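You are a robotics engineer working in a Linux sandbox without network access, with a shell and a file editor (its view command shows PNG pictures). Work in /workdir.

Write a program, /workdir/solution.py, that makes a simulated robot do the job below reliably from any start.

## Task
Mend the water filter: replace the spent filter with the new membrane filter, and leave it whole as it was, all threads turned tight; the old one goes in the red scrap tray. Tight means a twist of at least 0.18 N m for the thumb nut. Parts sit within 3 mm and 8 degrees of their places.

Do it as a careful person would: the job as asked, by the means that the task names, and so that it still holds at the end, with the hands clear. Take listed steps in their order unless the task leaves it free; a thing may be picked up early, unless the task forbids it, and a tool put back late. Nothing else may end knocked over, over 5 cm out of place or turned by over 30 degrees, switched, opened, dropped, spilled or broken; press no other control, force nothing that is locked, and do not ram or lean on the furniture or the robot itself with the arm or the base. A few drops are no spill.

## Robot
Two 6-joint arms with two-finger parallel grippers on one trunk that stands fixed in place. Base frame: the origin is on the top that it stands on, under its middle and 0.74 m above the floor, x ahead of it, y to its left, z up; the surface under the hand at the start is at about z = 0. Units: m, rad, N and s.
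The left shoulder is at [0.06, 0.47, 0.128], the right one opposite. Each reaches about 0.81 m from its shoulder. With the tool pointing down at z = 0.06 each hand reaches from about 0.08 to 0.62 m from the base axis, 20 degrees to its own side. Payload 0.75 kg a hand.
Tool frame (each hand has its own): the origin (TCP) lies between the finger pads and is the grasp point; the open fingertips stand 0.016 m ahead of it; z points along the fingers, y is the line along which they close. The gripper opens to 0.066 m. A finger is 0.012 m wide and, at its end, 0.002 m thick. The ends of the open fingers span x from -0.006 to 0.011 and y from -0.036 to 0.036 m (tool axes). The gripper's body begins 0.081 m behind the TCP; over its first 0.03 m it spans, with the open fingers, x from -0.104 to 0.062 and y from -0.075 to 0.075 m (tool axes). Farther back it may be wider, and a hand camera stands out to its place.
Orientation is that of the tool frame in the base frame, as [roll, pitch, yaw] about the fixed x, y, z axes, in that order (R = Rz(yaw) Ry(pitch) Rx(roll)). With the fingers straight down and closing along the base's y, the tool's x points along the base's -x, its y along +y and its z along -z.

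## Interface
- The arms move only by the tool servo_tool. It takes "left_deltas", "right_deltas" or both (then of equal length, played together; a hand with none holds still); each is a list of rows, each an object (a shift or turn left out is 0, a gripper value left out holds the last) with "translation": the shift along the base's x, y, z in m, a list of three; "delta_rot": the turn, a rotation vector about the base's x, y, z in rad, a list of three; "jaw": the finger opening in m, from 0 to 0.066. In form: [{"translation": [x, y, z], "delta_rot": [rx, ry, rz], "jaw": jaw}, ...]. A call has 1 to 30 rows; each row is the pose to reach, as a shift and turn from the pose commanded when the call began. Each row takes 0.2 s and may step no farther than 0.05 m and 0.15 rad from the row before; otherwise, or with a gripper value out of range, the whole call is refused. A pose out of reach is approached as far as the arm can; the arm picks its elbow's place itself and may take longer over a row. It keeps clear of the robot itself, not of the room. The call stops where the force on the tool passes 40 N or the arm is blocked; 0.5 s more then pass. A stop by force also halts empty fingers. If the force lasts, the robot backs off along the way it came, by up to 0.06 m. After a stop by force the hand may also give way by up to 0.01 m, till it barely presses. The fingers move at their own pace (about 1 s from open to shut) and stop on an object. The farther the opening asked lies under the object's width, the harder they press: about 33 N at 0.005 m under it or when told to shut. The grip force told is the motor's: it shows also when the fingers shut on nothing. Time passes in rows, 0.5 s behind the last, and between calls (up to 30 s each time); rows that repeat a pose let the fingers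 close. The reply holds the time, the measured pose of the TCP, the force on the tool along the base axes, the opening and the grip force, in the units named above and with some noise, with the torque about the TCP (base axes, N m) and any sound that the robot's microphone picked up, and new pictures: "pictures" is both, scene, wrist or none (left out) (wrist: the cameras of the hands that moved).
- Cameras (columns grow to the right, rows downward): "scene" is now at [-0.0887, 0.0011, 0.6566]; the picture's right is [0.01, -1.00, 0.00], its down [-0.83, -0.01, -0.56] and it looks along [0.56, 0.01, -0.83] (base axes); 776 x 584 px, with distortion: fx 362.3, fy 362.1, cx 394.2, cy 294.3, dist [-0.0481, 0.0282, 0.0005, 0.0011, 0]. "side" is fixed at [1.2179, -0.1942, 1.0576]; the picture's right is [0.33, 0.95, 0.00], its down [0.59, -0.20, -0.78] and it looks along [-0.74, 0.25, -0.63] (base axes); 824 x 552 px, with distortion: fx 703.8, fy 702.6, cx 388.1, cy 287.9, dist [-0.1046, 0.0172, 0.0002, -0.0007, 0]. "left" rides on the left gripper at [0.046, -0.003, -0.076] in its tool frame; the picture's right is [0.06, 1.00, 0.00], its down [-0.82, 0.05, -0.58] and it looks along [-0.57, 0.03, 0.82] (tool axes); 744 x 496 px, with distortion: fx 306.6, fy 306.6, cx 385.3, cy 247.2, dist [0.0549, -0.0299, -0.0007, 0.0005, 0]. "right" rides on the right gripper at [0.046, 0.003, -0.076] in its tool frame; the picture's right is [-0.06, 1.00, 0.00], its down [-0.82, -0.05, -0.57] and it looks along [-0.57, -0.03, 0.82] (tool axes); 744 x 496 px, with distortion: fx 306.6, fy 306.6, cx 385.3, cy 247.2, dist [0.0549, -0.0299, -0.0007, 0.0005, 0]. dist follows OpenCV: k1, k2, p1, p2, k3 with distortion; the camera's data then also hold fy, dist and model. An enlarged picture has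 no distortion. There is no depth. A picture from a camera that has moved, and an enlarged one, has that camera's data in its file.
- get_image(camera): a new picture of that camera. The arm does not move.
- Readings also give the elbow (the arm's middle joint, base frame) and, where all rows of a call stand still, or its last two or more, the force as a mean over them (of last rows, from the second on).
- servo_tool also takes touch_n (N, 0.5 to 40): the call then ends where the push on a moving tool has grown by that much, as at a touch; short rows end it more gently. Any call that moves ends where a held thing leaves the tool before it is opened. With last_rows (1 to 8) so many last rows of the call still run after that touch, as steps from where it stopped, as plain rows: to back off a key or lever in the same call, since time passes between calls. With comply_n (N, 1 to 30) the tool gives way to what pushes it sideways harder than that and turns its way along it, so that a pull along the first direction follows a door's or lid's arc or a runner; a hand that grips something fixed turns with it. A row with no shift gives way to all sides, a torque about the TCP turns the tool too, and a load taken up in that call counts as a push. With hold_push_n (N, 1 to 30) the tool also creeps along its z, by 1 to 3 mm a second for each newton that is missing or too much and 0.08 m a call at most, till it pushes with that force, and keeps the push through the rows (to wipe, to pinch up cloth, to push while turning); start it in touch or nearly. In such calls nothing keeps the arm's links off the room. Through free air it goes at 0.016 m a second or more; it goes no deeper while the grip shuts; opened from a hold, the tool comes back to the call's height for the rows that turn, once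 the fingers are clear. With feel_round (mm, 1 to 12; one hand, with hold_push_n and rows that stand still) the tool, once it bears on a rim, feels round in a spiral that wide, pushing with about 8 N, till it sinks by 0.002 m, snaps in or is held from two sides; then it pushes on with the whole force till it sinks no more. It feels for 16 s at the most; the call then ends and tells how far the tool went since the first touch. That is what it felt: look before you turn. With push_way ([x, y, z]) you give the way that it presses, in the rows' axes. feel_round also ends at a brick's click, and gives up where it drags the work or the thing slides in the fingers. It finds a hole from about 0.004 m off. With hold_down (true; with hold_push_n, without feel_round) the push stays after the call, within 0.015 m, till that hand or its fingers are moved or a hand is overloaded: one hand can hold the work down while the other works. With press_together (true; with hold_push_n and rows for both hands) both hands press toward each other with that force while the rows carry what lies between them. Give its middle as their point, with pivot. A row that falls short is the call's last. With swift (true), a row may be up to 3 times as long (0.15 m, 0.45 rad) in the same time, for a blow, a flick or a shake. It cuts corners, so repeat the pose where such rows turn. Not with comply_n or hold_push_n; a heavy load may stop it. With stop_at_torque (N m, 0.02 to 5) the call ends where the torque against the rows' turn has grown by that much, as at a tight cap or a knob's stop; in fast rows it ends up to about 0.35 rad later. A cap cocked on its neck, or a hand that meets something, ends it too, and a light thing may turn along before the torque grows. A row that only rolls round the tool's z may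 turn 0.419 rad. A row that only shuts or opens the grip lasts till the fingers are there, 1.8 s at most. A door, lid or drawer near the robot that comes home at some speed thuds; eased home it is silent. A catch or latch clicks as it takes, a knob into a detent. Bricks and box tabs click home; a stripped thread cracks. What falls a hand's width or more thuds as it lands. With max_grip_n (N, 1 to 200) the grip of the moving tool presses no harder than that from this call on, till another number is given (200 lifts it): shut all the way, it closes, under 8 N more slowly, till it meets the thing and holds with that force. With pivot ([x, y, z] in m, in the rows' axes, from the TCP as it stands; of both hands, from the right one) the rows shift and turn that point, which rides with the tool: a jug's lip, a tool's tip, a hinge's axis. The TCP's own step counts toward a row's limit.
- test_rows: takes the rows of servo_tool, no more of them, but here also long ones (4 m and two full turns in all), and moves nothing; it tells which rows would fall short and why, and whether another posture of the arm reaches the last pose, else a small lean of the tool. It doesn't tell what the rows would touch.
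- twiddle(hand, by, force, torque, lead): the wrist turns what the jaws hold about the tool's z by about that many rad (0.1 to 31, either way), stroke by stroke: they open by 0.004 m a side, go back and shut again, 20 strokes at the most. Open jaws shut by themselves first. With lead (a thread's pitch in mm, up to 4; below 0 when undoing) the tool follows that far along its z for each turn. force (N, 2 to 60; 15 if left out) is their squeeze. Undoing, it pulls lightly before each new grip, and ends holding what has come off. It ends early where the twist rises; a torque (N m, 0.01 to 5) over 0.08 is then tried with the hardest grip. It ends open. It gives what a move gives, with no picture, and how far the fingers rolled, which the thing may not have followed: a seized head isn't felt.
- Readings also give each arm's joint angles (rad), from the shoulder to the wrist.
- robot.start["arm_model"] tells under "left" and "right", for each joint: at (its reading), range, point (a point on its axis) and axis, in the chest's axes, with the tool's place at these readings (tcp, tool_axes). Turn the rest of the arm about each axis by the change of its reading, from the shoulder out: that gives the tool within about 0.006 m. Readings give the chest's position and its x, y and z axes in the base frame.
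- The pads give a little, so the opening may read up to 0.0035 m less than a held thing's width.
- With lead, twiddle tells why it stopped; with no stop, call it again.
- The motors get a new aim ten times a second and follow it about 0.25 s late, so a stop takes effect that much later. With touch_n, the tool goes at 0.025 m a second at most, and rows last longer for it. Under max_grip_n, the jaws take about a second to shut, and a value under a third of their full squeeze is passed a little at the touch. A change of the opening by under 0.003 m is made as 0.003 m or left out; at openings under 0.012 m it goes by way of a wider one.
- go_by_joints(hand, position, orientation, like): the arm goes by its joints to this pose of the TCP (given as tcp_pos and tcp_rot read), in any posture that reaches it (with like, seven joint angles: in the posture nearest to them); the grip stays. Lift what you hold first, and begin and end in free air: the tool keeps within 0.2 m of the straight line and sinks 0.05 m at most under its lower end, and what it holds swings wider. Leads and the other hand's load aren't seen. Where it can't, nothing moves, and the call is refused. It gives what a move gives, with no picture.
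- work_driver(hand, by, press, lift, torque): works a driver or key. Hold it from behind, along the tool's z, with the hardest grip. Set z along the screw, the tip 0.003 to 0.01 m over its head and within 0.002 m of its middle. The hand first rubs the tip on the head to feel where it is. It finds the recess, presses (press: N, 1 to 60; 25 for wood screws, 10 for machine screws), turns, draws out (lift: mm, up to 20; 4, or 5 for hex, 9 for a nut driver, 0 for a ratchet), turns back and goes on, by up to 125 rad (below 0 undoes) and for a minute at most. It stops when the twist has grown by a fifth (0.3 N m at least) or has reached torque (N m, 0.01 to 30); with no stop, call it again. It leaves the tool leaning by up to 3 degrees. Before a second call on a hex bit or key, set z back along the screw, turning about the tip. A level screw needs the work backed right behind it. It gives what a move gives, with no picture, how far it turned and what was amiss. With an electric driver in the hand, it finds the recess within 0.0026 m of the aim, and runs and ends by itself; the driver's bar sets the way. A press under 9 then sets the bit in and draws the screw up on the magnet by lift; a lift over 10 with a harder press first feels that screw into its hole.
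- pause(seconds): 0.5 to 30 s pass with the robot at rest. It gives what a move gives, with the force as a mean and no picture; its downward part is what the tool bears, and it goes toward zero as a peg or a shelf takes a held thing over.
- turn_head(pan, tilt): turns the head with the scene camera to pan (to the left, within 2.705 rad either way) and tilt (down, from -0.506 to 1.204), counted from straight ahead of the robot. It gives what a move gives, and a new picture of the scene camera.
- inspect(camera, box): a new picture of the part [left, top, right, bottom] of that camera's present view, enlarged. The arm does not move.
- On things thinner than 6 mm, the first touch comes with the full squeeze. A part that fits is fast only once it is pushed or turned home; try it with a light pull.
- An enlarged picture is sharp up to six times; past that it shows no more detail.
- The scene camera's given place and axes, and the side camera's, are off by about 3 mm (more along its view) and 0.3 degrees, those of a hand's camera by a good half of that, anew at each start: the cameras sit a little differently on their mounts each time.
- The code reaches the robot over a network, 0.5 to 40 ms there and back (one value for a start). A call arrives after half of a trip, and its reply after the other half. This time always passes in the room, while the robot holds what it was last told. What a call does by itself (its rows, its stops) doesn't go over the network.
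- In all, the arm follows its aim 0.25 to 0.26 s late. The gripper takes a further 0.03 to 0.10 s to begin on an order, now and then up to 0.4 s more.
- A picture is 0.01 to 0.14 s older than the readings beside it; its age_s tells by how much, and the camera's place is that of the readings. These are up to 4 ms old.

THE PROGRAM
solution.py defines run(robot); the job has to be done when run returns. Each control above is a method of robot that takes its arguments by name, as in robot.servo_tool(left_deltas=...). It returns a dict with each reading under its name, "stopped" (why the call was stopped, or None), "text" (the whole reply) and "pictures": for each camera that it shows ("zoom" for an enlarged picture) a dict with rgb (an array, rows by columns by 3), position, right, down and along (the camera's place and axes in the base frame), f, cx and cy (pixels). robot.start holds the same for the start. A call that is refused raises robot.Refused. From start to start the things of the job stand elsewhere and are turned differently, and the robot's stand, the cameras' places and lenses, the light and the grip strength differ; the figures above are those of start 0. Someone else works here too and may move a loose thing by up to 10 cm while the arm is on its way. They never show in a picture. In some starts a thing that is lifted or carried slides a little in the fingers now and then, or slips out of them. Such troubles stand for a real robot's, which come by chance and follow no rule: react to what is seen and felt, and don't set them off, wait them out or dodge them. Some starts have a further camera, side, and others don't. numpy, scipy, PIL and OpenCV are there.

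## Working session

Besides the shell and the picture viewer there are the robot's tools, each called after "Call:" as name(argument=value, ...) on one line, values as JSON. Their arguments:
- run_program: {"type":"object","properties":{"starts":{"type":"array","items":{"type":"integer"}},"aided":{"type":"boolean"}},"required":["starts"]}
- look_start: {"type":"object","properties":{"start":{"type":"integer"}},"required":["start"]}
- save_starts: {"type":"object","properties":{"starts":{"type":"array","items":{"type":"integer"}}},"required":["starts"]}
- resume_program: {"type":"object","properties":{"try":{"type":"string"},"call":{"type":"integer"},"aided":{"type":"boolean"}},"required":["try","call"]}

Start 0 reads:
clock: 0.0
left_tcp_pos: [0.2714, 0.1037, 0.3158]
left_tcp_rot: [3.131, -0.005, 3.141]
left_force: [-0.1, -0.3, 0.1]
left_torque: [0.01, 0.03, -0.02]
left_grip_width: 0.066
left_gripper_force: 0.0
left_joint angles: [1.047, 0.321, 0.0, 0.833, 0.0, 2.0, 1.047]
left_elbow: [0.1348, 0.3392, 0.3939]
right_tcp_pos: [0.2774, -0.086, 0.3154]
right_tcp_rot: [-3.131, -0.005, -3.14]
right_force: [0.5, 0.5, -0.5]
right_torque: [0.02, 0.01, -0.04]
right_grip_width: 0.066
right_gripper_force: 0.1
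right_joint angles: [1.056, 0.424, 0.0, 0.668, 0.0, 2.063, 1.054]
right_elbow: [0.1478, -0.3151, 0.377]
chest position: [-0.0001, 0.0001, 0.1279]
chest axes: [[1.0, 0.0, 0.0], [0.0, 1.0, 0.0], [0.0, 0.0, 1.0]]
head pan, tilt: [0.016, 0.974]
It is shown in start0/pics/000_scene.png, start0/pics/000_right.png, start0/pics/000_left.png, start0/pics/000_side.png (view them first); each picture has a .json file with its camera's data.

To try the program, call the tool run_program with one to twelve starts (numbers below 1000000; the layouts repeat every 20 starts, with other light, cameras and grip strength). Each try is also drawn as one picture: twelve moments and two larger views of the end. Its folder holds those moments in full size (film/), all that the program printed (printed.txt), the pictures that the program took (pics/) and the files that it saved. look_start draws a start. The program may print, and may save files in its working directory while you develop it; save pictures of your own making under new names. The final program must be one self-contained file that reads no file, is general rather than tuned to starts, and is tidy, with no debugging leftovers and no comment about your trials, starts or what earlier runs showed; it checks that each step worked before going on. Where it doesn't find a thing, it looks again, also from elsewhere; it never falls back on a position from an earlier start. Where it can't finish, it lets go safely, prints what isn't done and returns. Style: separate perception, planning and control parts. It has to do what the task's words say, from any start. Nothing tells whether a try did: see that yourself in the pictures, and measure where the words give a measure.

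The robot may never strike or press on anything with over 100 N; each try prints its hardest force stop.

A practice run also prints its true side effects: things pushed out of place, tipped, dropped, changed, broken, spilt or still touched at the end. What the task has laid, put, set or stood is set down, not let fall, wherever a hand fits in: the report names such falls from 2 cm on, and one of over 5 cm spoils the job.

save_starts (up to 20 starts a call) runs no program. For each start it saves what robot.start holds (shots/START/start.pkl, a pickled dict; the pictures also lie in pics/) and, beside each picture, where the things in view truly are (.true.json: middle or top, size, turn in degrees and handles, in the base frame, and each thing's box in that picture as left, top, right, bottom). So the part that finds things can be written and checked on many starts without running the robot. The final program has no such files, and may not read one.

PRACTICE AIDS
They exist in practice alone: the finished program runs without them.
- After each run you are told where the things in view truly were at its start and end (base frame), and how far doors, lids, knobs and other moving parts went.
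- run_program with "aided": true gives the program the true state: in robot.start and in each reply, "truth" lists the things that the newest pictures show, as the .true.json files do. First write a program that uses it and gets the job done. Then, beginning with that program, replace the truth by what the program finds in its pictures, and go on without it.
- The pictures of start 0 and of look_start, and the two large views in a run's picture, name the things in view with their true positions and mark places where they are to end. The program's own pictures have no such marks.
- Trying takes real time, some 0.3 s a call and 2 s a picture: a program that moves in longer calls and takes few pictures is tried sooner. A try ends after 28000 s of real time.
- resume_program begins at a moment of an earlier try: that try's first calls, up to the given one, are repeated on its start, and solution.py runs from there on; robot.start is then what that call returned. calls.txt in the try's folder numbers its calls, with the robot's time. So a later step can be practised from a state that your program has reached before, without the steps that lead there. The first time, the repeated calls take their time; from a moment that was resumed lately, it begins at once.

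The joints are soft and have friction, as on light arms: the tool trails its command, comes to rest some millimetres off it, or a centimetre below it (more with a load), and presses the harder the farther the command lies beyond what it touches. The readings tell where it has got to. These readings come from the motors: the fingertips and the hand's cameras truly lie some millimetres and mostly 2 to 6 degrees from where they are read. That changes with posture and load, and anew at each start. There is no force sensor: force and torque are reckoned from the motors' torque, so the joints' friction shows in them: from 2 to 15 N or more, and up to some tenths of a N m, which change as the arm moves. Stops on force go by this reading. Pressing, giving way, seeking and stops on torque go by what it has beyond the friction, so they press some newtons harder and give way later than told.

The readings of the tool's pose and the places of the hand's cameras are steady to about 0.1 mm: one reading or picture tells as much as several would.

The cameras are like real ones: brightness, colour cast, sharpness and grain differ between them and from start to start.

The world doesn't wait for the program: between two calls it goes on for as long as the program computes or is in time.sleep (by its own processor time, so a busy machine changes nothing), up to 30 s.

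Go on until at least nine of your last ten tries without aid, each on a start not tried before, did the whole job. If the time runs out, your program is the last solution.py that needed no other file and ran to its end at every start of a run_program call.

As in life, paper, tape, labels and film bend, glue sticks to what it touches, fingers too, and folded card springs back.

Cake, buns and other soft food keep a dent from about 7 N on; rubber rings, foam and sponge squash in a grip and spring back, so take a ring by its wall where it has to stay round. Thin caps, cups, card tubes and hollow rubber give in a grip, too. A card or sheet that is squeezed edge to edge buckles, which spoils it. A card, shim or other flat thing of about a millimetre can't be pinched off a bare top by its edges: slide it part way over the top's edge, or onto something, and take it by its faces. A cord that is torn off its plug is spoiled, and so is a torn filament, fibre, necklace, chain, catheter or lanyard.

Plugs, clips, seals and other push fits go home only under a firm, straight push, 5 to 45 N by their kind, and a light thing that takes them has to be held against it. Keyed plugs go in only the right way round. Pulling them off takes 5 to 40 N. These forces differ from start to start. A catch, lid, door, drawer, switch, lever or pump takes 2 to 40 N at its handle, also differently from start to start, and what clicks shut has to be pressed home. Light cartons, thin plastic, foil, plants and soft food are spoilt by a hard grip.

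```bash
cd /workdir; ls -laR . | head -50; cat start0/pics/*.json | head -150; nproc; free -g; python3 -V
```

```text
.:
total 16
drwxr-xr-x  4 agent agent 4096 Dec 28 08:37 .
drwxr-xr-x 22 root  root  4096 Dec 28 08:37 ..
drwxr-xr-x  2 agent agent 4096 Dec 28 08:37 pics
drwxr-xr-x  3 agent agent 4096 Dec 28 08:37 start0

./pics:
total 8
drwxr-xr-x 2 agent agent 4096 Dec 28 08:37 .
drwxr-xr-x 4 agent agent 4096 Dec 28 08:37 ..

./start0:
total 12
drwxr-xr-x 3 agent agent 4096 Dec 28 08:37 .
drwxr-xr-x 4 agent agent 4096 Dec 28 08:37 ..
drwxr-xr-x 2 agent agent 4096 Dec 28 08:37 pics

./start0/pics:
total 2524
drwxr-xr-x 2 agent agent   4096 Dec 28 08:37 .
drwxr-xr-x 3 agent agent   4096 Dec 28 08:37 ..
-rw-r--r-- 1 agent agent    277 Jan  1  1970 000_left.json
-rw-r--r-- 1 agent agent 492929 Jan  1  1970 000_left.png
-rw-r--r-- 1 agent agent    278 Jan  1  1970 000_right.json
-rw-r--r-- 1 agent agent 540000 Jan  1  1970 000_right.png
-rw-r--r-- 1 agent agent    276 Jan  1  1970 000_scene.json
-rw-r--r-- 1 agent agent 758755 Jan  1  1970 000_scene.png
-rw-r--r-- 1 agent agent    275 Jan  1  1970 000_side.json
-rw-r--r-- 1 agent agent 761589 Jan  1  1970 000_side.png
{"position": [0.2251, 0.0985, 0.3921], "right": [-0.0612, 0.9981, 0.0093], "down": [0.8195, 0.0449, 0.5713], "along": [0.5697, 0.0425, -0.8207], "f": 306.6, "cx": 385.3, "cy": 247.2, "fy": 306.6, "dist": [0.0549, -0.0299, -0.0007, 0.0005, 0], "model": "radial", "age_s": 0.048}{"position": [0.2316, -0.0822, 0.3921], "right": [0.0567, 0.9983, -0.0133], "down": [0.82, -0.0388, 0.5711], "along": [0.5697, -0.0433, -0.8208], "f": 306.6, "cx": 385.3, "cy": 247.2, "fy": 306.6, "dist": [0.0549, -0.0299, -0.0007, 0.0005, 0], "model": "radial", "age_s": 0.046}{"position": [-0.0887, 0.0011, 0.6566], "right": [0.015, -0.9999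, 0.0], "down": [-0.8271, -0.0124, -0.5619], "along": [0.5618, 0.0085, -0.8272], "f": 362.3, "cx": 394.2, "cy": 294.3, "fy": 362.1, "dist": [-0.0481, 0.0282, 0.0005, 0.0011, 0], "model": "radial", "age_s": 0.023}{"position": [1.2179, -0.1942, 1.0576], "right": [0.326, 0.9454, 0.0], "down": [0.5915, -0.204, -0.7801], "along": [-0.7375, 0.2543, -0.6256], "f": 703.8, "cx": 388.1, "cy": 287.9, "fy": 702.6, "dist": [-0.1046, 0.0172, 0.0002, -0.0007, 0], "model": "radial", "age_s": 0.062}2
               total        used        free      shared  buff/cache   available
Mem:               3           0           3           0           0           3
Swap:              0           0           0
Python 3.13.15
```

View /workdir/start0/pics/000_scene.png

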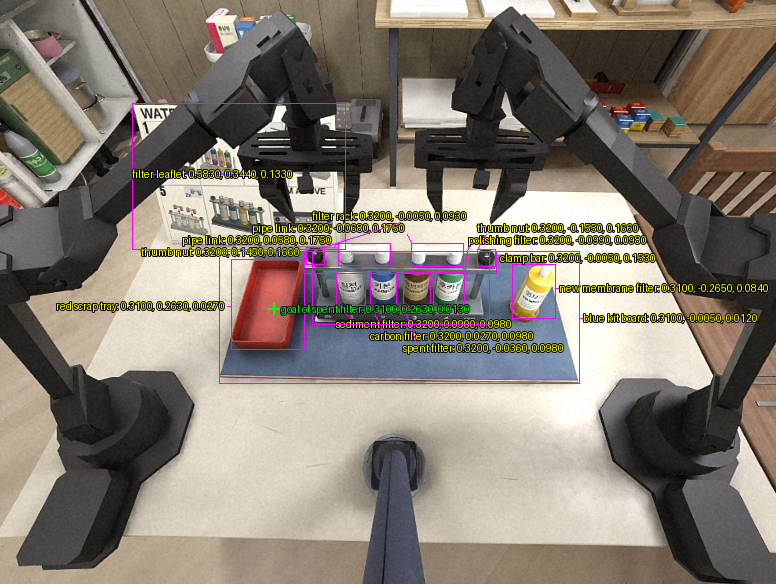

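View /workdir/start0/pics/000_side.png

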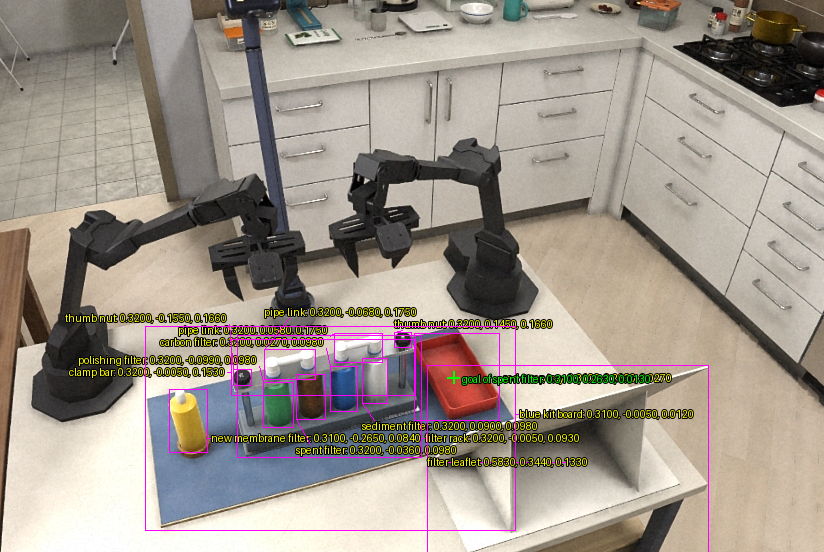

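View /workdir/start0/pics/000_left.png

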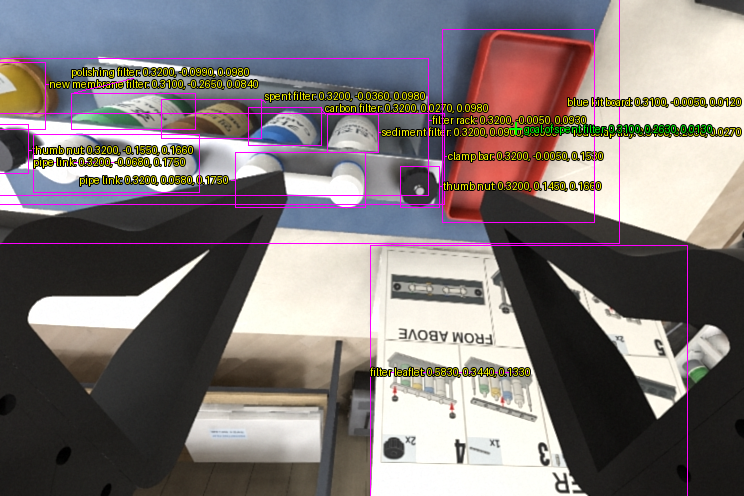

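View /workdir/start0/pics/000_right.png

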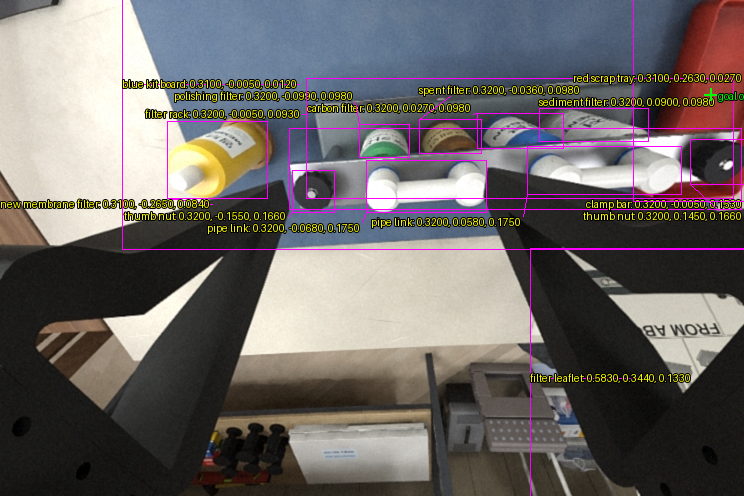

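Call:
save_starts(starts=[0,1,2,3,4,5,6,7,8,9,10,11,12,13,14,15,16,17,18,19])

```text
shots/0: start.pkl, pics/000_scene.true.json, pics/000_right.true.json, pics/000_left.true.json, pics/000_side.true.json
shots/1: start.pkl, pics/000_scene.true.json, pics/000_right.true.json, pics/000_left.true.json, pics/000_side.true.json
shots/2: start.pkl, pics/000_scene.true.json, pics/000_right.true.json, pics/000_left.true.json, pics/000_side.true.json
shots/3: start.pkl, pics/000_scene.true.json, pics/000_right.true.json, pics/000_left.true.json, pics/000_side.true.json
shots/4: start.pkl, pics/000_scene.true.json, pics/000_right.true.json, pics/000_left.true.json, pics/000_side.true.json
shots/5: start.pkl, pics/000_scene.true.json, pics/000_right.true.json, pics/000_left.true.json, pics/000_side.true.json
shots/6: start.pkl, pics/000_scene.true.json, pics/000_right.true.json, pics/000_left.true.json, pics/000_side.true.json
shots/7: start.pkl, pics/000_scene.true.json, pics/000_right.true.json, pics/000_left.true.json, pics/000_side.true.json
shots/8: start.pkl, pics/000_scene.true.json, pics/000_right.true.json, pics/000_left.true.json, pics/000_side.true.json
shots/9: start.pkl, pics/000_scene.true.json, pics/000_right.true.json, pics/000_left.true.json, pics/000_side.true.json
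shots/10: start.pkl, pics/000_scene.true.json, pics/000_right.true.json, pics/000_left.true.json, pics/000_side.true.json
shots/11: start.pkl, pics/000_scene.true.json, pics/000_right.true.json, pics/000_left.true.json, pics/000_side.true.json
shots/12: start.pkl, pics/000_scene.true.json, pics/000_right.true.json, pics/000_left.true.json, pics/000_side.true.json
shots/13: start.pkl, pics/000_scene.true.json, pics/000_right.true.json, pics/000_left.true.json, pics/000_side.true.json
shots/14: start.pkl, pics/000_scene.true.json, pics/000_right.true.json, pics/000_left.true.json, pics/000_side.true.json
shots/15: start.pkl, pics/000_scene.true.json, pics/000_right.true.json, pics/000_left.true.json, pics/000_side.true.json
shots/16: start.pkl, pics/000_scene.true.json, pics/000_right.true.json, pics/000_left.true.json, pics/000_side.true.json
shots/17: start.pkl, pics/000_scene.true.json, pics/000_right.true.json, pics/000_left.true.json, pics/000_side.true.json
shots/18: start.pkl, pics/000_scene.true.json, pics/000_right.true.json, pics/000_left.true.json, pics/000_side.true.json
shots/19: start.pkl, pics/000_scene.true.json, pics/000_right.true.json, pics/000_left.true.json, pics/000_side.true.json
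```

```bash
cd /workdir; ls shots/0 shots/0/pics; cat shots/0/pics/000_scene.true.json; python3 -c "
import pickle
d=pickle.load(open('shots/0/start.pkl','rb'))
for k,v in d.items():
    if k=='pictures':
        for c,p in v.items(): print(c,{a:(b if a!='rgb' else b.shape) for a,b in p.items()})
    else: print(k,repr(v))
"; pip list 2>/dev/null
```

```text
shots/0:
pics
start.pkl

shots/0/pics:
000_left.json
000_left.png
000_left.true.json
000_right.json
000_right.png
000_right.true.json
000_scene.json
000_scene.png
000_scene.true.json
000_side.json
000_side.png
000_side.true.json
{"time_s": 0.0, "things": [{"name": "sediment filter", "centre": [0.32, 0.09, 0.098], "size": [0.048, 0.048, 0.149], "yaw": -90.0, "tilt": 0, "foot_top_z": [0.023, 0.172], "box": [336, 271, 365, 305]}, {"name": "carbon filter", "centre": [0.32, 0.027, 0.098], "size": [0.048, 0.048, 0.149], "yaw": -90.0, "tilt": 0, "foot_top_z": [0.023, 0.172], "box": [370, 271, 396, 306]}, {"name": "new membrane filter", "centre": [0.31, -0.265, 0.084], "size": [0.048, 0.048, 0.149], "yaw": -90.0, "tilt": 0, "foot_top_z": [0.009, 0.158], "box": [512, 264, 555, 318]}, {"name": "polishing filter", "centre": [0.32, -0.099, 0.098], "size": [0.048, 0.048, 0.149], "yaw": -90.0, "tilt": 0, "foot_top_z": [0.023, 0.172], "box": [433, 272, 464, 307]}, {"name": "clamp bar", "centre": [0.32, -0.005, 0.153], "size": [0.336, 0.038, 0.009], "yaw": -90.0, "tilt": 0, "foot_top_z": [0.148, 0.157], "box": [304, 251, 496, 273]}, {"name": "thumb nut", "centre": [0.32, 0.145, 0.166], "size": [0.03, 0.03, 0.017], "yaw": -90.0, "tilt": 0, "foot_top_z": [0.157, 0.174], "box": [306, 247, 324, 264]}, {"name": "pipe link", "centre": [0.32, 0.058, 0.175], "size": [0.088, 0.025, 0.034], "yaw": -90.0, "tilt": 0, "foot_top_z": [0.158, 0.192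], "box": [338, 243, 390, 265]}, {"name": "thumb nut", "centre": [0.32, -0.155, 0.166], "size": [0.03, 0.03, 0.017], "yaw": -90.0, "tilt": 0, "foot_top_z": [0.157, 0.174], "box": [477, 249, 495, 266]}, {"name": "pipe link", "centre": [0.32, -0.068, 0.175], "size": [0.088, 0.025, 0.034], "yaw": -90.0, "tilt": 0, "foot_top_z": [0.158, 0.192], "box": [411, 243, 463, 266]}, {"name": "spent filter", "centre": [0.32, -0.036, 0.098], "size": [0.048, 0.048, 0.149], "yaw": -90.0, "tilt": 0, "foot_top_z": [0.023, 0.172], "box": [403, 272, 430, 306]}, {"name": "filter scrap", "top": [0.31, 0.263, 0.013], "size": [0.099, 0.194], "yaw": -90.0}, {"name": "filter rack", "centre": [0.32, -0.005, 0.093], "size": [0.344, 0.092, 0.167], "yaw": -90.0, "tilt": 0, "foot_top_z": [0.009, 0.176], "box": [312, 251, 489, 324]}, {"name": "blue kit board", "centre": [0.31, -0.005, 0.012], "size": [0.68, 0.31, 0.023], "yaw": -90.0, "tilt": 0, "foot_top_z": [0.0, 0.023], "box": [219, 251, 579, 383]}, {"name": "red scrap tray", "centre": [0.31, 0.263, 0.027], "size": [0.105, 0.2, 0.035], "yaw": -90.0, "tilt": 0, "foot_top_z": [0.009, 0.044], "box": [231, 259, 304, 349]}, {"name": "filter leaflet", "centre": [0.583, 0.344, 0.133], "size": [0.42, 0.193, 0.265], "yaw": -91.0, "tilt": 0, "foot_top_z": [0.0, 0.265], "box": [132, 103, 345, 249]}]}stopped None
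text 'clock: 0.0\nleft_tcp_pos: [0.2714, 0.1037, 0.3158]\nleft_tcp_rot: [3.131, -0.005, 3.141]\nleft_force: [-0.1, -0.3, 0.1]\nleft_torque: [0.01, 0.03, -0.02]\nleft_grip_width: 0.066\nleft_gripper_force: 0.0\nleft_joint angles: [1.047, 0.321, 0.0, 0.833, 0.0, 2.0, 1.047]\nleft_elbow: [0.1348, 0.3392, 0.3939]\nright_tcp_pos: [0.2774, -0.086, 0.3154]\nright_tcp_rot: [-3.131, -0.005, -3.14]\nright_force: [0.5, 0.5, -0.5]\nright_torque: [0.02, 0.01, -0.04]\nright_grip_width: 0.066\nright_gripper_force: 0.1\nright_joint angles: [1.056, 0.424, 0.0, 0.668, 0.0, 2.063, 1.054]\nright_elbow: [0.1478, -0.3151, 0.377]\nchest position: [-0.0001, 0.0001, 0.1279]\nchest axes: [[1.0, 0.0, 0.0], [0.0, 1.0, 0.0], [0.0, 0.0, 1.0]]\nhead pan, tilt: [0.016, 0.974]'
clock 0.0
left_tcp_pos [0.2714, 0.1037, 0.3158]
left_tcp_rot [3.131, -0.005, 3.141]
left_force [-0.1, -0.3, 0.1]
left_torque [0.01, 0.03, -0.02]
left_grip_width 0.066
left_gripper_force 0.0
left_joint angles [1.047, 0.321, 0.0, 0.833, 0.0, 2.0, 1.047]
left_elbow [0.1348, 0.3392, 0.3939]
right_tcp_pos [0.2774, -0.086, 0.3154]
right_tcp_rot [-3.131, -0.005, -3.14]
right_force [0.5, 0.5, -0.5]
right_torque [0.02, 0.01, -0.04]
right_grip_width 0.066
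right_gripper_force 0.1
right_joint angles [1.056, 0.424, 0.0, 0.668, 0.0, 2.063, 1.054]
right_elbow [0.1478, -0.3151, 0.377]
chest position [-0.0001, 0.0001, 0.1279]
chest axes [[1.0, 0.0, 0.0], [0.0, 1.0, 0.0], [0.0, 0.0, 1.0]]
head pan, tilt [0.016, 0.974]
scene {'position': array([-0.0887,  0.0011,  0.6566]), 'right': array([ 0.015 , -0.9999,  0.    ]), 'down': array([-0.8271, -0.0124, -0.5619]), 'along': array([ 0.5618,  0.0085, -0.8272]), 'f': 362.3, 'cx': 394.2, 'cy': 294.3, 'fy': 362.1, 'dist': array([-0.0481,  0.0282,  0.0005,  0.0011,  0.    ]), 'model': 'radial', 'age_s': 0.023, 'rgb': (584, 776, 3)}
right {'position': array([ 0.2316, -0.0822,  0.3921]), 'right': array([ 0.0567,  0.9983, -0.0133]), 'down': array([ 0.82  , -0.0388,  0.5711]), 'along': array([ 0.5697, -0.0433, -0.8208]), 'f': 306.6, 'cx': 385.3, 'cy': 247.2, 'fy': 306.6, 'dist': array([ 0.0549, -0.0299, -0.0007,  0.0005,  0.    ]), 'model': 'radial', 'age_s': 0.046, 'rgb': (496, 744, 3)}
left {'position': array([0.2251, 0.0985, 0.3921]), 'right': array([-0.0612,  0.9981,  0.0093]), 'down': array([0.8195, 0.0449, 0.5713]), 'along': array([ 0.5697,  0.0425, -0.8207]), 'f': 306.6, 'cx': 385.3, 'cy': 247.2, 'fy': 306.6, 'dist': array([ 0.0549, -0.0299, -0.0007,  0.0005,  0.    ]), 'model': 'radial', 'age_s': 0.048, 'rgb': (496, 744, 3)}
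side {'position': array([ 1.2179, -0.1942,  1.0576]), 'right': array([0.326 , 0.9454, 0.    ]), 'down': array([ 0.5915, -0.204 , -0.7801]), 'along': array([-0.7375,  0.2543, -0.6256]), 'f': 703.8, 'cx': 388.1, 'cy': 287.9, 'fy': 702.6, 'dist': array([-0.1046,  0.0172,  0.0002, -0.0007,  0.    ]), 'model': 'radial', 'age_s': 0.062, 'rgb': (552, 824, 3)}
arm_model {'left': {'at': [1.04807, 0.32097, 0.00017, 0.83252, -0.00017, 2.0005, 1.04737], 'range': [[-3.05433, 3.05433], [-1.81514, 1.22173], [0.0, 0.0], [0.03491, 3.10669], [-3.05433, 3.05433], [-1.8326, 2.19911], [-3.05433, 3.05433]], 'point': [[0.06, 0.47, -0.048], [0.06, 0.47, 0.0], [0.06, 0.47, 0.0], [0.1355, 0.339, 0.2659], [0.2268, 0.1806, 0.347], [0.2724, 0.1014, 0.3875], [0.2718, 0.1025, 0.2828]], 'axis': [[0.0, 0.0, -1.0], [0.8664, 0.4993, 0.0], [0.0, 0.0, 0.0], [0.8664, 0.4993, 0.0], [-0.4565, 0.7921, -0.4053], [0.8664, 0.4994, 0.0001], [0.0061, -0.0108, 0.9999]], 'slides': [False, False, False, False, False, False, False], 'tcp': [0.2713, 0.1036, 0.1878], 'tool_axes': [[-1.0, -0.0002, 0.0053], [-0.0002, 0.9999, 0.0108], [-0.0053, 0.0108, -0.9999]]}, 'right': {'at': [1.0561, 0.42429, 0.0, 0.66759, 0.00017, 2.0628, 1.05331], 'range': [[-3.05433, 3.05433], [-1.81514, 1.22173], [0.0, 0.0], [0.03491, 3.10669], [-3.05433, 3.05433], [-1.8326, 2.19911], [-3.05433, 3.05433]], 'point': [[0.06, -0.47, -0.048], [0.06, -0.47, 0.0], [0.06, -0.47, 0.0], [0.1475, -0.3153, 0.2489], [0.2349, -0.1608, 0.3411], [0.2786, -0.0835, 0.3872], [0.2779, -0.0847, 0.2825]], 'axis': [[0.0, 0.0, 1.0], [-0.8704, 0.4923, 0.0], [0.0, 0.0, 0.0], [-0.8704, 0.4923, 0.0], [0.4369, 0.7725, 0.4609], [-0.8705, 0.4922, 0.0001], [-0.0065, -0.0112, -0.9999]], 'slides': [False, False, False, False, False, False, False], 'tcp': [0.2773, -0.0858, 0.1875],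 'tool_axes': [[-1.0, -0.002, 0.0057], [-0.002, 0.9999, -0.0112], [-0.0057, -0.0112, -0.9999]]}}
```

```bash
cd /workdir; python3 -c "
import json,glob
for s in range(20):
    th={}
    for f in glob.glob(f'shots/{s}/pics/*.true.json'):
        for t in json.load(open(f))['things']:
            k=(t['name'],tuple(t.get('centre',t.get('top'))))
            th[k]=t
    print('==',s, [f.split('_')[-1] for f in glob.glob(f'shots/{s}/pics/*.png')])
    for k in sorted(th):
        t=th[k]
        print('  ',k,t['size'],t['yaw'],t.get('foot_top_z'))
" | head -150; python3 -c "import scipy,cv2,numpy,PIL;print(scipy.__version__,cv2.__version__,numpy.__version__,PIL.__version__)"; python3 -c "import matplotlib"; python3 -c "import mujoco"; python3 -c "import torch"; python3 -c "import sklearn"; which gcc
```

```text
== 0 ['scene.png', 'left.png', 'right.png', 'side.png']
   ('blue kit board', (0.31, -0.005, 0.012)) [0.68, 0.31, 0.023] -90.0 [0.0, 0.023]
   ('carbon filter', (0.32, 0.027, 0.098)) [0.048, 0.048, 0.149] -90.0 [0.023, 0.172]
   ('clamp bar', (0.32, -0.005, 0.153)) [0.336, 0.038, 0.009] -90.0 [0.148, 0.157]
   ('filter leaflet', (0.583, 0.344, 0.133)) [0.42, 0.193, 0.265] -91.0 [0.0, 0.265]
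   ('filter rack', (0.32, -0.005, 0.093)) [0.344, 0.092, 0.167] -90.0 [0.009, 0.176]
   ('filter scrap', (0.31, 0.263, 0.013)) [0.099, 0.194] -90.0 None
   ('new membrane filter', (0.31, -0.265, 0.084)) [0.048, 0.048, 0.149] -90.0 [0.009, 0.158]
   ('pipe link', (0.32, -0.068, 0.175)) [0.088, 0.025, 0.034] -90.0 [0.158, 0.192]
   ('pipe link', (0.32, 0.058, 0.175)) [0.088, 0.025, 0.034] -90.0 [0.158, 0.192]
   ('polishing filter', (0.32, -0.099, 0.098)) [0.048, 0.048, 0.149] -90.0 [0.023, 0.172]
   ('red scrap tray', (0.31, 0.263, 0.027)) [0.105, 0.2, 0.035] -90.0 [0.009, 0.044]
   ('sediment filter', (0.32, 0.09, 0.098)) [0.048, 0.048, 0.149] -90.0 [0.023, 0.172]
   ('spent filter', (0.32, -0.036, 0.098)) [0.048, 0.048, 0.149] -90.0 [0.023, 0.172]
   ('thumb nut', (0.32, -0.155, 0.166)) [0.03, 0.03, 0.017] -90.0 [0.157, 0.174]
   ('thumb nut', (0.32, 0.145, 0.166)) [0.03, 0.03, 0.017] -90.0 [0.157, 0.174]
== 1 ['scene.png', 'left.png', 'right.png', 'side.png']
   ('blue kit board', (0.26, -0.005, 0.012)) [0.68, 0.31, 0.023] -90.0 [0.0, 0.023]
   ('carbon filter', (0.27, 0.027, 0.098)) [0.048, 0.048, 0.149] -90.0 [0.023, 0.172]
   ('clamp bar', (0.27, -0.005, 0.153)) [0.336, 0.038, 0.009] -90.0 [0.148, 0.157]
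   ('filter leaflet', (0.535, 0.318, 0.133)) [0.42, 0.193, 0.265] -91.0 [0.0, 0.265]
   ('filter rack', (0.27, -0.005, 0.093)) [0.344, 0.092, 0.167] -90.0 [0.009, 0.176]
   ('filter scrap', (0.26, 0.263, 0.013)) [0.099, 0.194] -90.0 None
   ('new membrane filter', (0.26, -0.265, 0.084)) [0.048, 0.048, 0.149] -90.0 [0.009, 0.158]
   ('pipe link', (0.27, -0.068, 0.175)) [0.088, 0.025, 0.034] -90.0 [0.158, 0.192]
   ('pipe link', (0.27, 0.058, 0.175)) [0.088, 0.025, 0.034] -90.0 [0.158, 0.192]
   ('polishing filter', (0.27, -0.099, 0.098)) [0.048, 0.048, 0.149] -90.0 [0.023, 0.172]
   ('red scrap tray', (0.26, 0.263, 0.027)) [0.105, 0.2, 0.035] -90.0 [0.009, 0.044]
   ('sediment filter', (0.27, 0.09, 0.098)) [0.048, 0.048, 0.149] -90.0 [0.023, 0.172]
   ('spent filter', (0.27, -0.036, 0.098)) [0.048, 0.048, 0.149] -90.0 [0.023, 0.172]
   ('thumb nut', (0.27, -0.155, 0.166)) [0.03, 0.03, 0.017] -90.0 [0.157, 0.174]
   ('thumb nut', (0.27, 0.145, 0.166)) [0.03, 0.03, 0.017] -90.0 [0.157, 0.174]
== 2 ['scene.png', 'left.png', 'right.png', 'side.png']
   ('blue kit board', (0.31, -0.005, 0.012)) [0.68, 0.31, 0.023] -90.0 [0.0, 0.023]
   ('carbon filter', (0.32, 0.027, 0.098)) [0.048, 0.048, 0.149] -90.0 [0.023, 0.172]
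   ('clamp bar', (0.32, -0.005, 0.153)) [0.336, 0.038, 0.009] -90.0 [0.148, 0.157]
   ('filter leaflet', (0.565, 0.325, 0.133)) [0.42, 0.193, 0.265] -90.0 [0.0, 0.265]
   ('filter rack', (0.32, -0.005, 0.093)) [0.344, 0.092, 0.167] -90.0 [0.009, 0.176]
   ('filter scrap', (0.31, 0.263, 0.013)) [0.099, 0.194] -90.0 None
   ('new membrane filter', (0.31, -0.265, 0.084)) [0.048, 0.048, 0.149] -90.0 [0.009, 0.158]
   ('pipe link', (0.32, -0.068, 0.175)) [0.088, 0.025, 0.034] -90.0 [0.158, 0.192]
   ('pipe link', (0.32, 0.058, 0.175)) [0.088, 0.025, 0.034] -90.0 [0.158, 0.192]
   ('polishing filter', (0.32, -0.099, 0.098)) [0.048, 0.048, 0.149] -90.0 [0.023, 0.172]
   ('red scrap tray', (0.31, 0.263, 0.027)) [0.105, 0.2, 0.035] -90.0 [0.009, 0.044]
   ('sediment filter', (0.32, 0.09, 0.098)) [0.048, 0.048, 0.149] -90.0 [0.023, 0.172]
   ('spent filter', (0.32, -0.036, 0.098)) [0.048, 0.048, 0.149] -90.0 [0.023, 0.172]
   ('thumb nut', (0.32, -0.155, 0.166)) [0.03, 0.03, 0.017] -90.0 [0.157, 0.174]
   ('thumb nut', (0.32, 0.145, 0.166)) [0.03, 0.03, 0.017] -90.0 [0.157, 0.174]
== 3 ['scene.png', 'left.png', 'right.png', 'side.png']
   ('blue kit board', (0.31, -0.005, 0.012)) [0.68, 0.31, 0.023] -90.0 [0.0, 0.023]
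   ('carbon filter', (0.32, 0.027, 0.098)) [0.048, 0.048, 0.149] -90.0 [0.023, 0.172]
   ('clamp bar', (0.32, -0.005, 0.153)) [0.336, 0.038, 0.009] -90.0 [0.148, 0.157]
   ('filter leaflet', (0.576, 0.331, 0.133)) [0.42, 0.193, 0.265] -92.0 [0.0, 0.265]
   ('filter rack', (0.32, -0.005, 0.093)) [0.344, 0.092, 0.167] -90.0 [0.009, 0.176]
   ('filter scrap', (0.31, 0.263, 0.013)) [0.099, 0.194] -90.0 None
   ('new membrane filter', (0.31, -0.265, 0.084)) [0.048, 0.048, 0.149] -90.0 [0.009, 0.158]
   ('pipe link', (0.32, -0.068, 0.175)) [0.088, 0.025, 0.034] -90.0 [0.158, 0.192]
   ('pipe link', (0.32, 0.058, 0.175)) [0.088, 0.025, 0.034] -90.0 [0.158, 0.192]
   ('polishing filter', (0.32, -0.099, 0.098)) [0.048, 0.048, 0.149] -90.0 [0.023, 0.172]
   ('red scrap tray', (0.31, 0.263, 0.027)) [0.105, 0.2, 0.035] -90.0 [0.009, 0.044]
   ('sediment filter', (0.32, 0.09, 0.098)) [0.048, 0.048, 0.149] -90.0 [0.023, 0.172]
   ('spent filter', (0.32, -0.036, 0.098)) [0.048, 0.048, 0.149] -90.0 [0.023, 0.172]
   ('thumb nut', (0.32, -0.155, 0.166)) [0.03, 0.03, 0.017] -90.0 [0.157, 0.174]
   ('thumb nut', (0.32, 0.145, 0.166)) [0.03, 0.03, 0.017] -90.0 [0.157, 0.174]
== 4 ['scene.png', 'left.png', 'right.png', 'side.png']
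   ('blue kit board', (0.31, -0.055, 0.012)) [0.68, 0.31, 0.023] -90.0 [0.0, 0.023]
   ('carbon filter', (0.32, -0.023, 0.098)) [0.048, 0.048, 0.149] -90.0 [0.023, 0.172]
   ('clamp bar', (0.32, -0.055, 0.153)) [0.336, 0.038, 0.009] -90.0 [0.148, 0.157]
   ('filter leaflet', (0.575, 0.299, 0.133)) [0.42, 0.193, 0.265] -88.0 [0.0, 0.265]
   ('filter rack', (0.32, -0.055, 0.093)) [0.344, 0.092, 0.167] -90.0 [0.009, 0.176]
   ('filter scrap', (0.31, 0.213, 0.013)) [0.099, 0.194] -90.0 None
   ('new membrane filter', (0.31, -0.315, 0.084)) [0.048, 0.048, 0.149] -90.0 [0.009, 0.158]
   ('pipe link', (0.32, -0.118, 0.175)) [0.088, 0.025, 0.034] -90.0 [0.158, 0.192]
   ('pipe link', (0.32, 0.008, 0.175)) [0.088, 0.025, 0.034] -90.0 [0.158, 0.192]
   ('polishing filter', (0.32, -0.149, 0.098)) [0.048, 0.048, 0.149] -90.0 [0.023, 0.172]
   ('red scrap tray', (0.31, 0.213, 0.027)) [0.105, 0.2, 0.035] -90.0 [0.009, 0.044]
   ('sediment filter', (0.32, 0.04, 0.098)) [0.048, 0.048, 0.149] -90.0 [0.023, 0.172]
   ('spent filter', (0.32, -0.086, 0.098)) [0.048, 0.048, 0.149] -90.0 [0.023, 0.172]
   ('thumb nut', (0.32, -0.205, 0.166)) [0.03, 0.03, 0.017] -90.0 [0.157, 0.174]
   ('thumb nut', (0.32, 0.095, 0.166)) [0.03, 0.03, 0.017] -90.0 [0.157, 0.174]
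== 5 ['scene.png', 'left.png', 'right.png', 'side.png']
   ('blue kit board', (0.31, -0.005, 0.012)) [0.68, 0.31, 0.023] -90.0 [0.0, 0.023]
   ('carbon filter', (0.32, 0.027, 0.098)) [0.048, 0.048, 0.149] -90.0 [0.023, 0.172]
   ('clamp bar', (0.32, -0.005, 0.153)) [0.336, 0.038, 0.009] -90.0 [0.148, 0.157]
   ('filter leaflet', (0.574, 0.324, 0.133)) [0.42, 0.193, 0.265] -92.0 [0.0, 0.265]
   ('filter rack', (0.32, -0.005, 0.093)) [0.344, 0.092, 0.167] -90.0 [0.009, 0.176]
   ('filter scrap', (0.31, 0.263, 0.013)) [0.099, 0.194] -90.0 None
   ('new membrane filter', (0.31, -0.265, 0.084)) [0.048, 0.048, 0.149] -90.0 [0.009, 0.158]
   ('pipe link', (0.32, -0.068, 0.175)) [0.088, 0.025, 0.034] -90.0 [0.158, 0.192]
   ('pipe link', (0.32, 0.058, 0.175)) [0.088, 0.025, 0.034] -90.0 [0.158, 0.192]
   ('polishing filter', (0.32, -0.099, 0.098)) [0.048, 0.048, 0.149] -90.0 [0.023, 0.172]
   ('red scrap tray', (0.31, 0.263, 0.027)) [0.105, 0.2, 0.035] -90.0 [0.009, 0.044]
   ('sediment filter', (0.32, 0.09, 0.098)) [0.048, 0.048, 0.149] -90.0 [0.023, 0.172]
   ('spent filter', (0.32, -0.036, 0.098)) [0.048, 0.048, 0.149] -90.0 [0.023, 0.172]
   ('thumb nut', (0.32, -0.155, 0.166)) [0.03, 0.03, 0.017] -90.0 [0.157, 0.174]
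   ('thumb nut', (0.32, 0.145, 0.166)) [0.03, 0.03, 0.017] -90.0 [0.157, 0.174]
== 6 ['scene.png', 'left.png', 'right.png', 'side.png']
   ('blue kit board', (0.31, -0.005, 0.012)) [0.68, 0.31, 0.023] -90.0 [0.0, 0.023]
   ('carbon filter', (0.32, 0.027, 0.098)) [0.048, 0.048, 0.149] -90.0 [0.023, 0.172]
   ('clamp bar', (0.32, -0.005, 0.153)) [0.336, 0.038, 0.009] -90.0 [0.148, 0.157]
   ('filter leaflet', (0.575, 0.345, 0.133)) [0.42, 0.193, 0.265] -93.0 [0.0, 0.265]
   ('filter rack', (0.32, -0.005, 0.093)) [0.344, 0.092, 0.167] -90.0 [0.009, 0.176]
   ('filter scrap', (0.31, 0.263, 0.013)) [0.099, 0.194] -90.0 None
   ('new membrane filter', (0.31, -0.265, 0.084)) [0.048, 0.048, 0.149] -90.0 [0.009, 0.158]
   ('pipe link', (0.32, -0.068, 0.175)) [0.088, 0.025, 0.034] -90.0 [0.158, 0.192]
   ('pipe link', (0.32, 0.058, 0.175)) [0.088, 0.025, 0.034] -90.0 [0.158, 0.192]
   ('polishing filter', (0.32, -0.099, 0.098)) [0.048, 0.048, 0.149] -90.0 [0.023, 0.172]
   ('red scrap tray', (0.31, 0.263, 0.027)) [0.105, 0.2, 0.035] -90.0 [0.009, 0.044]
   ('sediment filter', (0.32, 0.09, 0.098)) [0.048, 0.048, 0.149] -90.0 [0.023, 0.172]
   ('spent filter', (0.32, -0.036, 0.098)) [0.048, 0.048, 0.149] -90.0 [0.023, 0.172]
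   ('thumb nut', (0.32, -0.155, 0.166)) [0.03, 0.03, 0.017] -90.0 [0.157, 0.174]
   ('thumb nut', (0.32, 0.145, 0.166)) [0.03, 0.03, 0.017] -90.0 [0.157, 0.174]
== 7 ['scene.png', 'left.png', 'right.png', 'side.png']
   ('blue kit board', (0.31, -0.005, 0.012)) [0.68, 0.31, 0.023] -90.0 [0.0, 0.023]
   ('carbon filter', (0.32, 0.027, 0.098)) [0.048, 0.048, 0.149] -90.0 [0.023, 0.172]
   ('clamp bar', (0.32, -0.005, 0.153)) [0.336, 0.038, 0.009] -90.0 [0.148, 0.157]
   ('filter leaflet', (0.568, 0.344, 0.133)) [0.42, 0.193, 0.265] -91.0 [0.0, 0.265]
   ('filter rack', (0.32, -0.005, 0.093)) [0.344, 0.092, 0.167] -90.0 [0.009, 0.176]
   ('filter scrap', (0.31, 0.263, 0.013)) [0.099, 0.194] -90.0 None
   ('new membrane filter', (0.31, -0.265, 0.084)) [0.048, 0.048, 0.149] -90.0 [0.009, 0.158]
   ('pipe link', (0.32, -0.068, 0.175)) [0.088, 0.025, 0.034] -90.0 [0.158, 0.192]
   ('pipe link', (0.32, 0.058, 0.175)) [0.088, 0.025, 0.034] -90.0 [0.158, 0.192]
   ('polishing filter', (0.32, -0.099, 0.098)) [0.048, 0.048, 0.149] -90.0 [0.023, 0.172]
   ('red scrap tray', (0.31, 0.263, 0.027)) [0.105, 0.2, 0.035] -90.0 [0.009, 0.044]
   ('sediment filter', (0.32, 0.09, 0.098)) [0.048, 0.048, 0.149] -90.0 [0.023, 0.172]
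   ('spent filter', (0.32, -0.036, 0.098)) [0.048, 0.048, 0.149] -90.0 [0.023, 0.172]
   ('thumb nut', (0.32, -0.155, 0.166)) [0.03, 0.03, 0.017] -90.0 [0.157, 0.174]
   ('thumb nut', (0.32, 0.145, 0.166)) [0.03, 0.03, 0.017] -90.0 [0.157, 0.174]
== 8 ['scene.png', 'left.png', 'right.png', 'side.png']
   ('blue kit board', (0.31, -0.005, 0.012)) [0.68, 0.31, 0.023] -90.0 [0.0, 0.023]
   ('carbon filter', (0.32, 0.027, 0.098)) [0.048, 0.048, 0.149] -90.0 [0.023, 0.172]
   ('clamp bar', (0.32, -0.005, 0.153)) [0.336, 0.038, 0.009] -90.0 [0.148, 0.157]
   ('filter leaflet', (0.581, 0.314, 0.133)) [0.42, 0.193, 0.265] -90.0 [0.0, 0.265]
   ('filter rack', (0.32, -0.005, 0.093)) [0.344, 0.092, 0.167] -90.0 [0.009, 0.176]
   ('filter scrap', (0.31, 0.263, 0.013)) [0.099, 0.194] -90.0 None
   ('new membrane filter', (0.358, -0.29, 0.084)) [0.048, 0.048, 0.149] -23.0 [0.009, 0.158]
   ('pipe link', (0.32, -0.068, 0.175)) [0.088, 0.025, 0.034] -90.0 [0.158, 0.192]
   ('pipe link', (0.32, 0.058, 0.175)) [0.088, 0.025, 0.034] -90.0 [0.158, 0.192]
   ('polishing filter', (0.32, -0.099, 0.098)) [0.048, 0.048, 0.149] -90.0 [0.023, 0.172]
   ('red scrap tray', (0.31, 0.263, 0.027)) [0.105, 0.2, 0.035] -90.0 [0.009, 0.044]
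   ('sediment filter', (0.32, 0.09, 0.098)) [0.048, 0.048, 0.149] -90.0 [0.023, 0.172]
   ('spent filter', (0.32, -0.036, 0.098)) [0.048, 0.048, 0.149] -90.0 [0.023, 0.172]
   ('thumb nut', (0.32, -0.155, 0.166)) [0.03, 0.03, 0.017] -90.0 [0.157, 0.174]
   ('thumb nut', (0.32, 0.145, 0.166)) [0.03, 0.03, 0.017] -90.0 [0.157, 0.174]
== 9 ['scene.png', 'left.png', 'right.png', 'side.png']
   ('blue kit board', (0.31, -0.005, 0.012)) [0.68, 0.31, 0.023] -90.0 [0.0, 0.023]
   ('carbon filter', (0.32, 0.027, 0.098)) [0.048, 0.048, 0.149] -90.0 [0.023, 0.172]
   ('clamp bar', (0.32, -0.005, 0.153)) [0.336, 0.038, 0.009] -90.0 [0.148, 0.157]
   ('filter leaflet', (0.574, 0.324, 0.133)) [0.42, 0.193, 0.265] -89.0 [0.0, 0.265]
   ('filter rack', (0.32, -0.005, 0.093)) [0.344, 0.092, 0.167] -90.0 [0.009, 0.176]
1.16.1 4.12.0 2.3.5 12.3.0Traceback (most recent call last):
  File "<string>", line 12, in <module>
    print('  ',k,t['size'],t['yaw'],t.get('foot_top_z'))
    ~~~~~^^^^^^^^^^^^^^^^^^^^^^^^^^^^^^^^^^^^^^^^^^^^^^^
BrokenPipeError: [Errno 32] Broken pipe
Traceback (most recent call last):
  File "<string>", line 1, in <module>
    import matplotlib
ModuleNotFoundError: No module named 'matplotlib'
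Traceback (most recent call last):
  File "<string>", line 1, in <module>
    import torch
ModuleNotFoundError: No module named 'torch'
Traceback (most recent call last):
  File "<string>", line 1, in <module>
    import sklearn
ModuleNotFoundError: No module named 'sklearn'
which: no gcc in (/usr/local/sbin:/usr/local/bin:/usr/sbin:/usr/bin:/sbin:/bin)
```

```bash
cd /workdir; mkdir -p v; python3 -c "
import pickle,numpy as np
from PIL import Image
for part in range(2):
    ims=[]
    for s in range(part*10,part*10+10):
        d=pickle.load(open(f'shots/{s}/start.pkl','rb'))
        im=Image.fromarray(d['pictures']['scene']['rgb'])
        print(s,im.size,{c:(p['rgb'].shape,p['f'],p['cx'],p['cy'],p['position']) for c,p in d['pictures'].items() if c in ('scene','left')})
        ims.append(im.resize((582,438)))
    W=Image.new('RGB',(582*3,438*4))
    for i,im in enumerate(ims): W.paste(im,(582*(i%3),438*(i//3)))
    W.save(f'v/all{part}.png')
"
```

```text
0 (776, 584) {'scene': ((584, 776, 3), 362.3, 394.2, 294.3, array([-0.0887,  0.0011,  0.6566])), 'left': ((496, 744, 3), 306.6, 385.3, 247.2, array([0.2251, 0.0985, 0.3921]))}
1 (776, 584) {'scene': ((584, 776, 3), 300.7, 394.2, 294.3, array([-0.0946, -0.0099,  0.651 ])), 'left': ((496, 744, 3), 306.6, 385.3, 247.2, array([0.2277, 0.0888, 0.392 ]))}
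2 (776, 584) {'scene': ((584, 776, 3), 330.9, 394.2, 294.3, array([-0.0899, -0.0033,  0.6553])), 'left': ((496, 744, 3), 306.6, 385.3, 247.2, array([0.2225, 0.1101, 0.3928]))}
3 (776, 584) {'scene': ((584, 776, 3), 328.0, 394.2, 294.3, array([-0.0911, -0.0102,  0.6547])), 'left': ((496, 744, 3), 306.6, 385.3, 247.2, array([0.2226, 0.1041, 0.3926]))}
4 (776, 584) {'scene': ((584, 776, 3), 325.9, 394.2, 294.3, array([-8.790e-02, -3.000e-04,  6.577e-01])), 'left': ((496, 744, 3), 306.6, 385.3, 247.2, array([0.2274, 0.0936, 0.3917]))}
5 (776, 584) {'scene': ((584, 776, 3), 387.3, 394.2, 294.3, array([-0.0811, -0.0067,  0.6675])), 'left': ((496, 744, 3), 306.6, 385.3, 247.2, array([0.2225, 0.1019, 0.393 ]))}
6 (776, 584) {'scene': ((584, 776, 3), 386.3, 394.2, 294.3, array([-0.0918, -0.006 ,  0.6534])), 'left': ((496, 744, 3), 306.6, 385.3, 247.2, array([0.2223, 0.1045, 0.3922]))}
7 (776, 584) {'scene': ((584, 776, 3), 380.5, 394.2, 294.3, array([-0.0861, -0.0115,  0.661 ])), 'left': ((496, 744, 3), 306.6, 385.3, 247.2, array([0.2245, 0.1052, 0.3925]))}
8 (776, 584) {'scene': ((584, 776, 3), 391.3, 394.2, 294.3, array([-0.0881,  0.0023,  0.6574])), 'left': ((496, 744, 3), 306.6, 385.3, 247.2, array([0.2193, 0.117 , 0.3926]))}
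9 (776, 584) {'scene': ((584, 776, 3), 406.5, 394.2, 294.3, array([-0.0835,  0.0079,  0.664 ])), 'left': ((496, 744, 3), 306.6, 385.3, 247.2, array([0.2114, 0.1296, 0.3934]))}
10 (776, 584) {'scene': ((584, 776, 3), 369.7, 394.2, 294.3, array([-0.0899, -0.0043,  0.6554])), 'left': ((496, 744, 3), 306.6, 385.3, 247.2, array([0.212 , 0.1264, 0.3932]))}
11 (776, 584) {'scene': ((584, 776, 3), 367.4, 394.2, 294.3, array([-0.0923,  0.0026,  0.6528])), 'left': ((496, 744, 3), 306.6, 385.3, 247.2, array([0.2204, 0.1081, 0.3926]))}
12 (776, 584) {'scene': ((584, 776, 3), 339.4, 394.2, 294.3, array([-0.0886,  0.0015,  0.6569])), 'left': ((496, 744, 3), 306.6, 385.3, 247.2, array([0.2237, 0.1052, 0.3927]))}
13 (776, 584) {'scene': ((584, 776, 3), 348.3, 394.2, 294.3, array([-0.0917,  0.0027,  0.6534])), 'left': ((496, 744, 3), 306.6, 385.3, 247.2, array([0.2273, 0.0972, 0.3927]))}
14 (776, 584) {'scene': ((584, 776, 3), 352.4, 394.2, 294.3, array([-0.0892, -0.0027,  0.656 ])), 'left': ((496, 744, 3), 306.6, 385.3, 247.2, array([0.2296, 0.0912, 0.3925]))}
15 (776, 584) {'scene': ((584, 776, 3), 396.2, 394.2, 294.3, array([-0.0899, -0.0012,  0.6554])), 'left': ((496, 744, 3), 306.6, 385.3, 247.2, array([0.2156, 0.1215, 0.3926]))}
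16 (776, 584) {'scene': ((584, 776, 3), 308.4, 394.2, 294.3, array([-0.0799, -0.0078,  0.6696])), 'left': ((496, 744, 3), 306.6, 385.3, 247.2, array([0.222 , 0.1122, 0.3923]))}
17 (776, 584) {'scene': ((584, 776, 3), 356.0, 394.2, 294.3, array([-0.0796,  0.0154,  0.6718])), 'left': ((496, 744, 3), 306.6, 385.3, 247.2, array([0.2257, 0.0996, 0.3922]))}
18 (776, 584) {'scene': ((584, 776, 3), 335.6, 394.2, 294.3, array([-0.0791,  0.0067,  0.6707])), 'left': ((496, 744, 3), 306.6, 385.3, 247.2, array([0.2656, 0.168 , 0.3923]))}
19 (776, 584) {'scene': ((584, 776, 3), 398.7, 394.2, 294.3, array([-0.0819, -0.0045,  0.666 ])), 'left': ((496, 744, 3), 306.6, 385.3, 247.2, array([0.2248, 0.0975, 0.3926]))}
```

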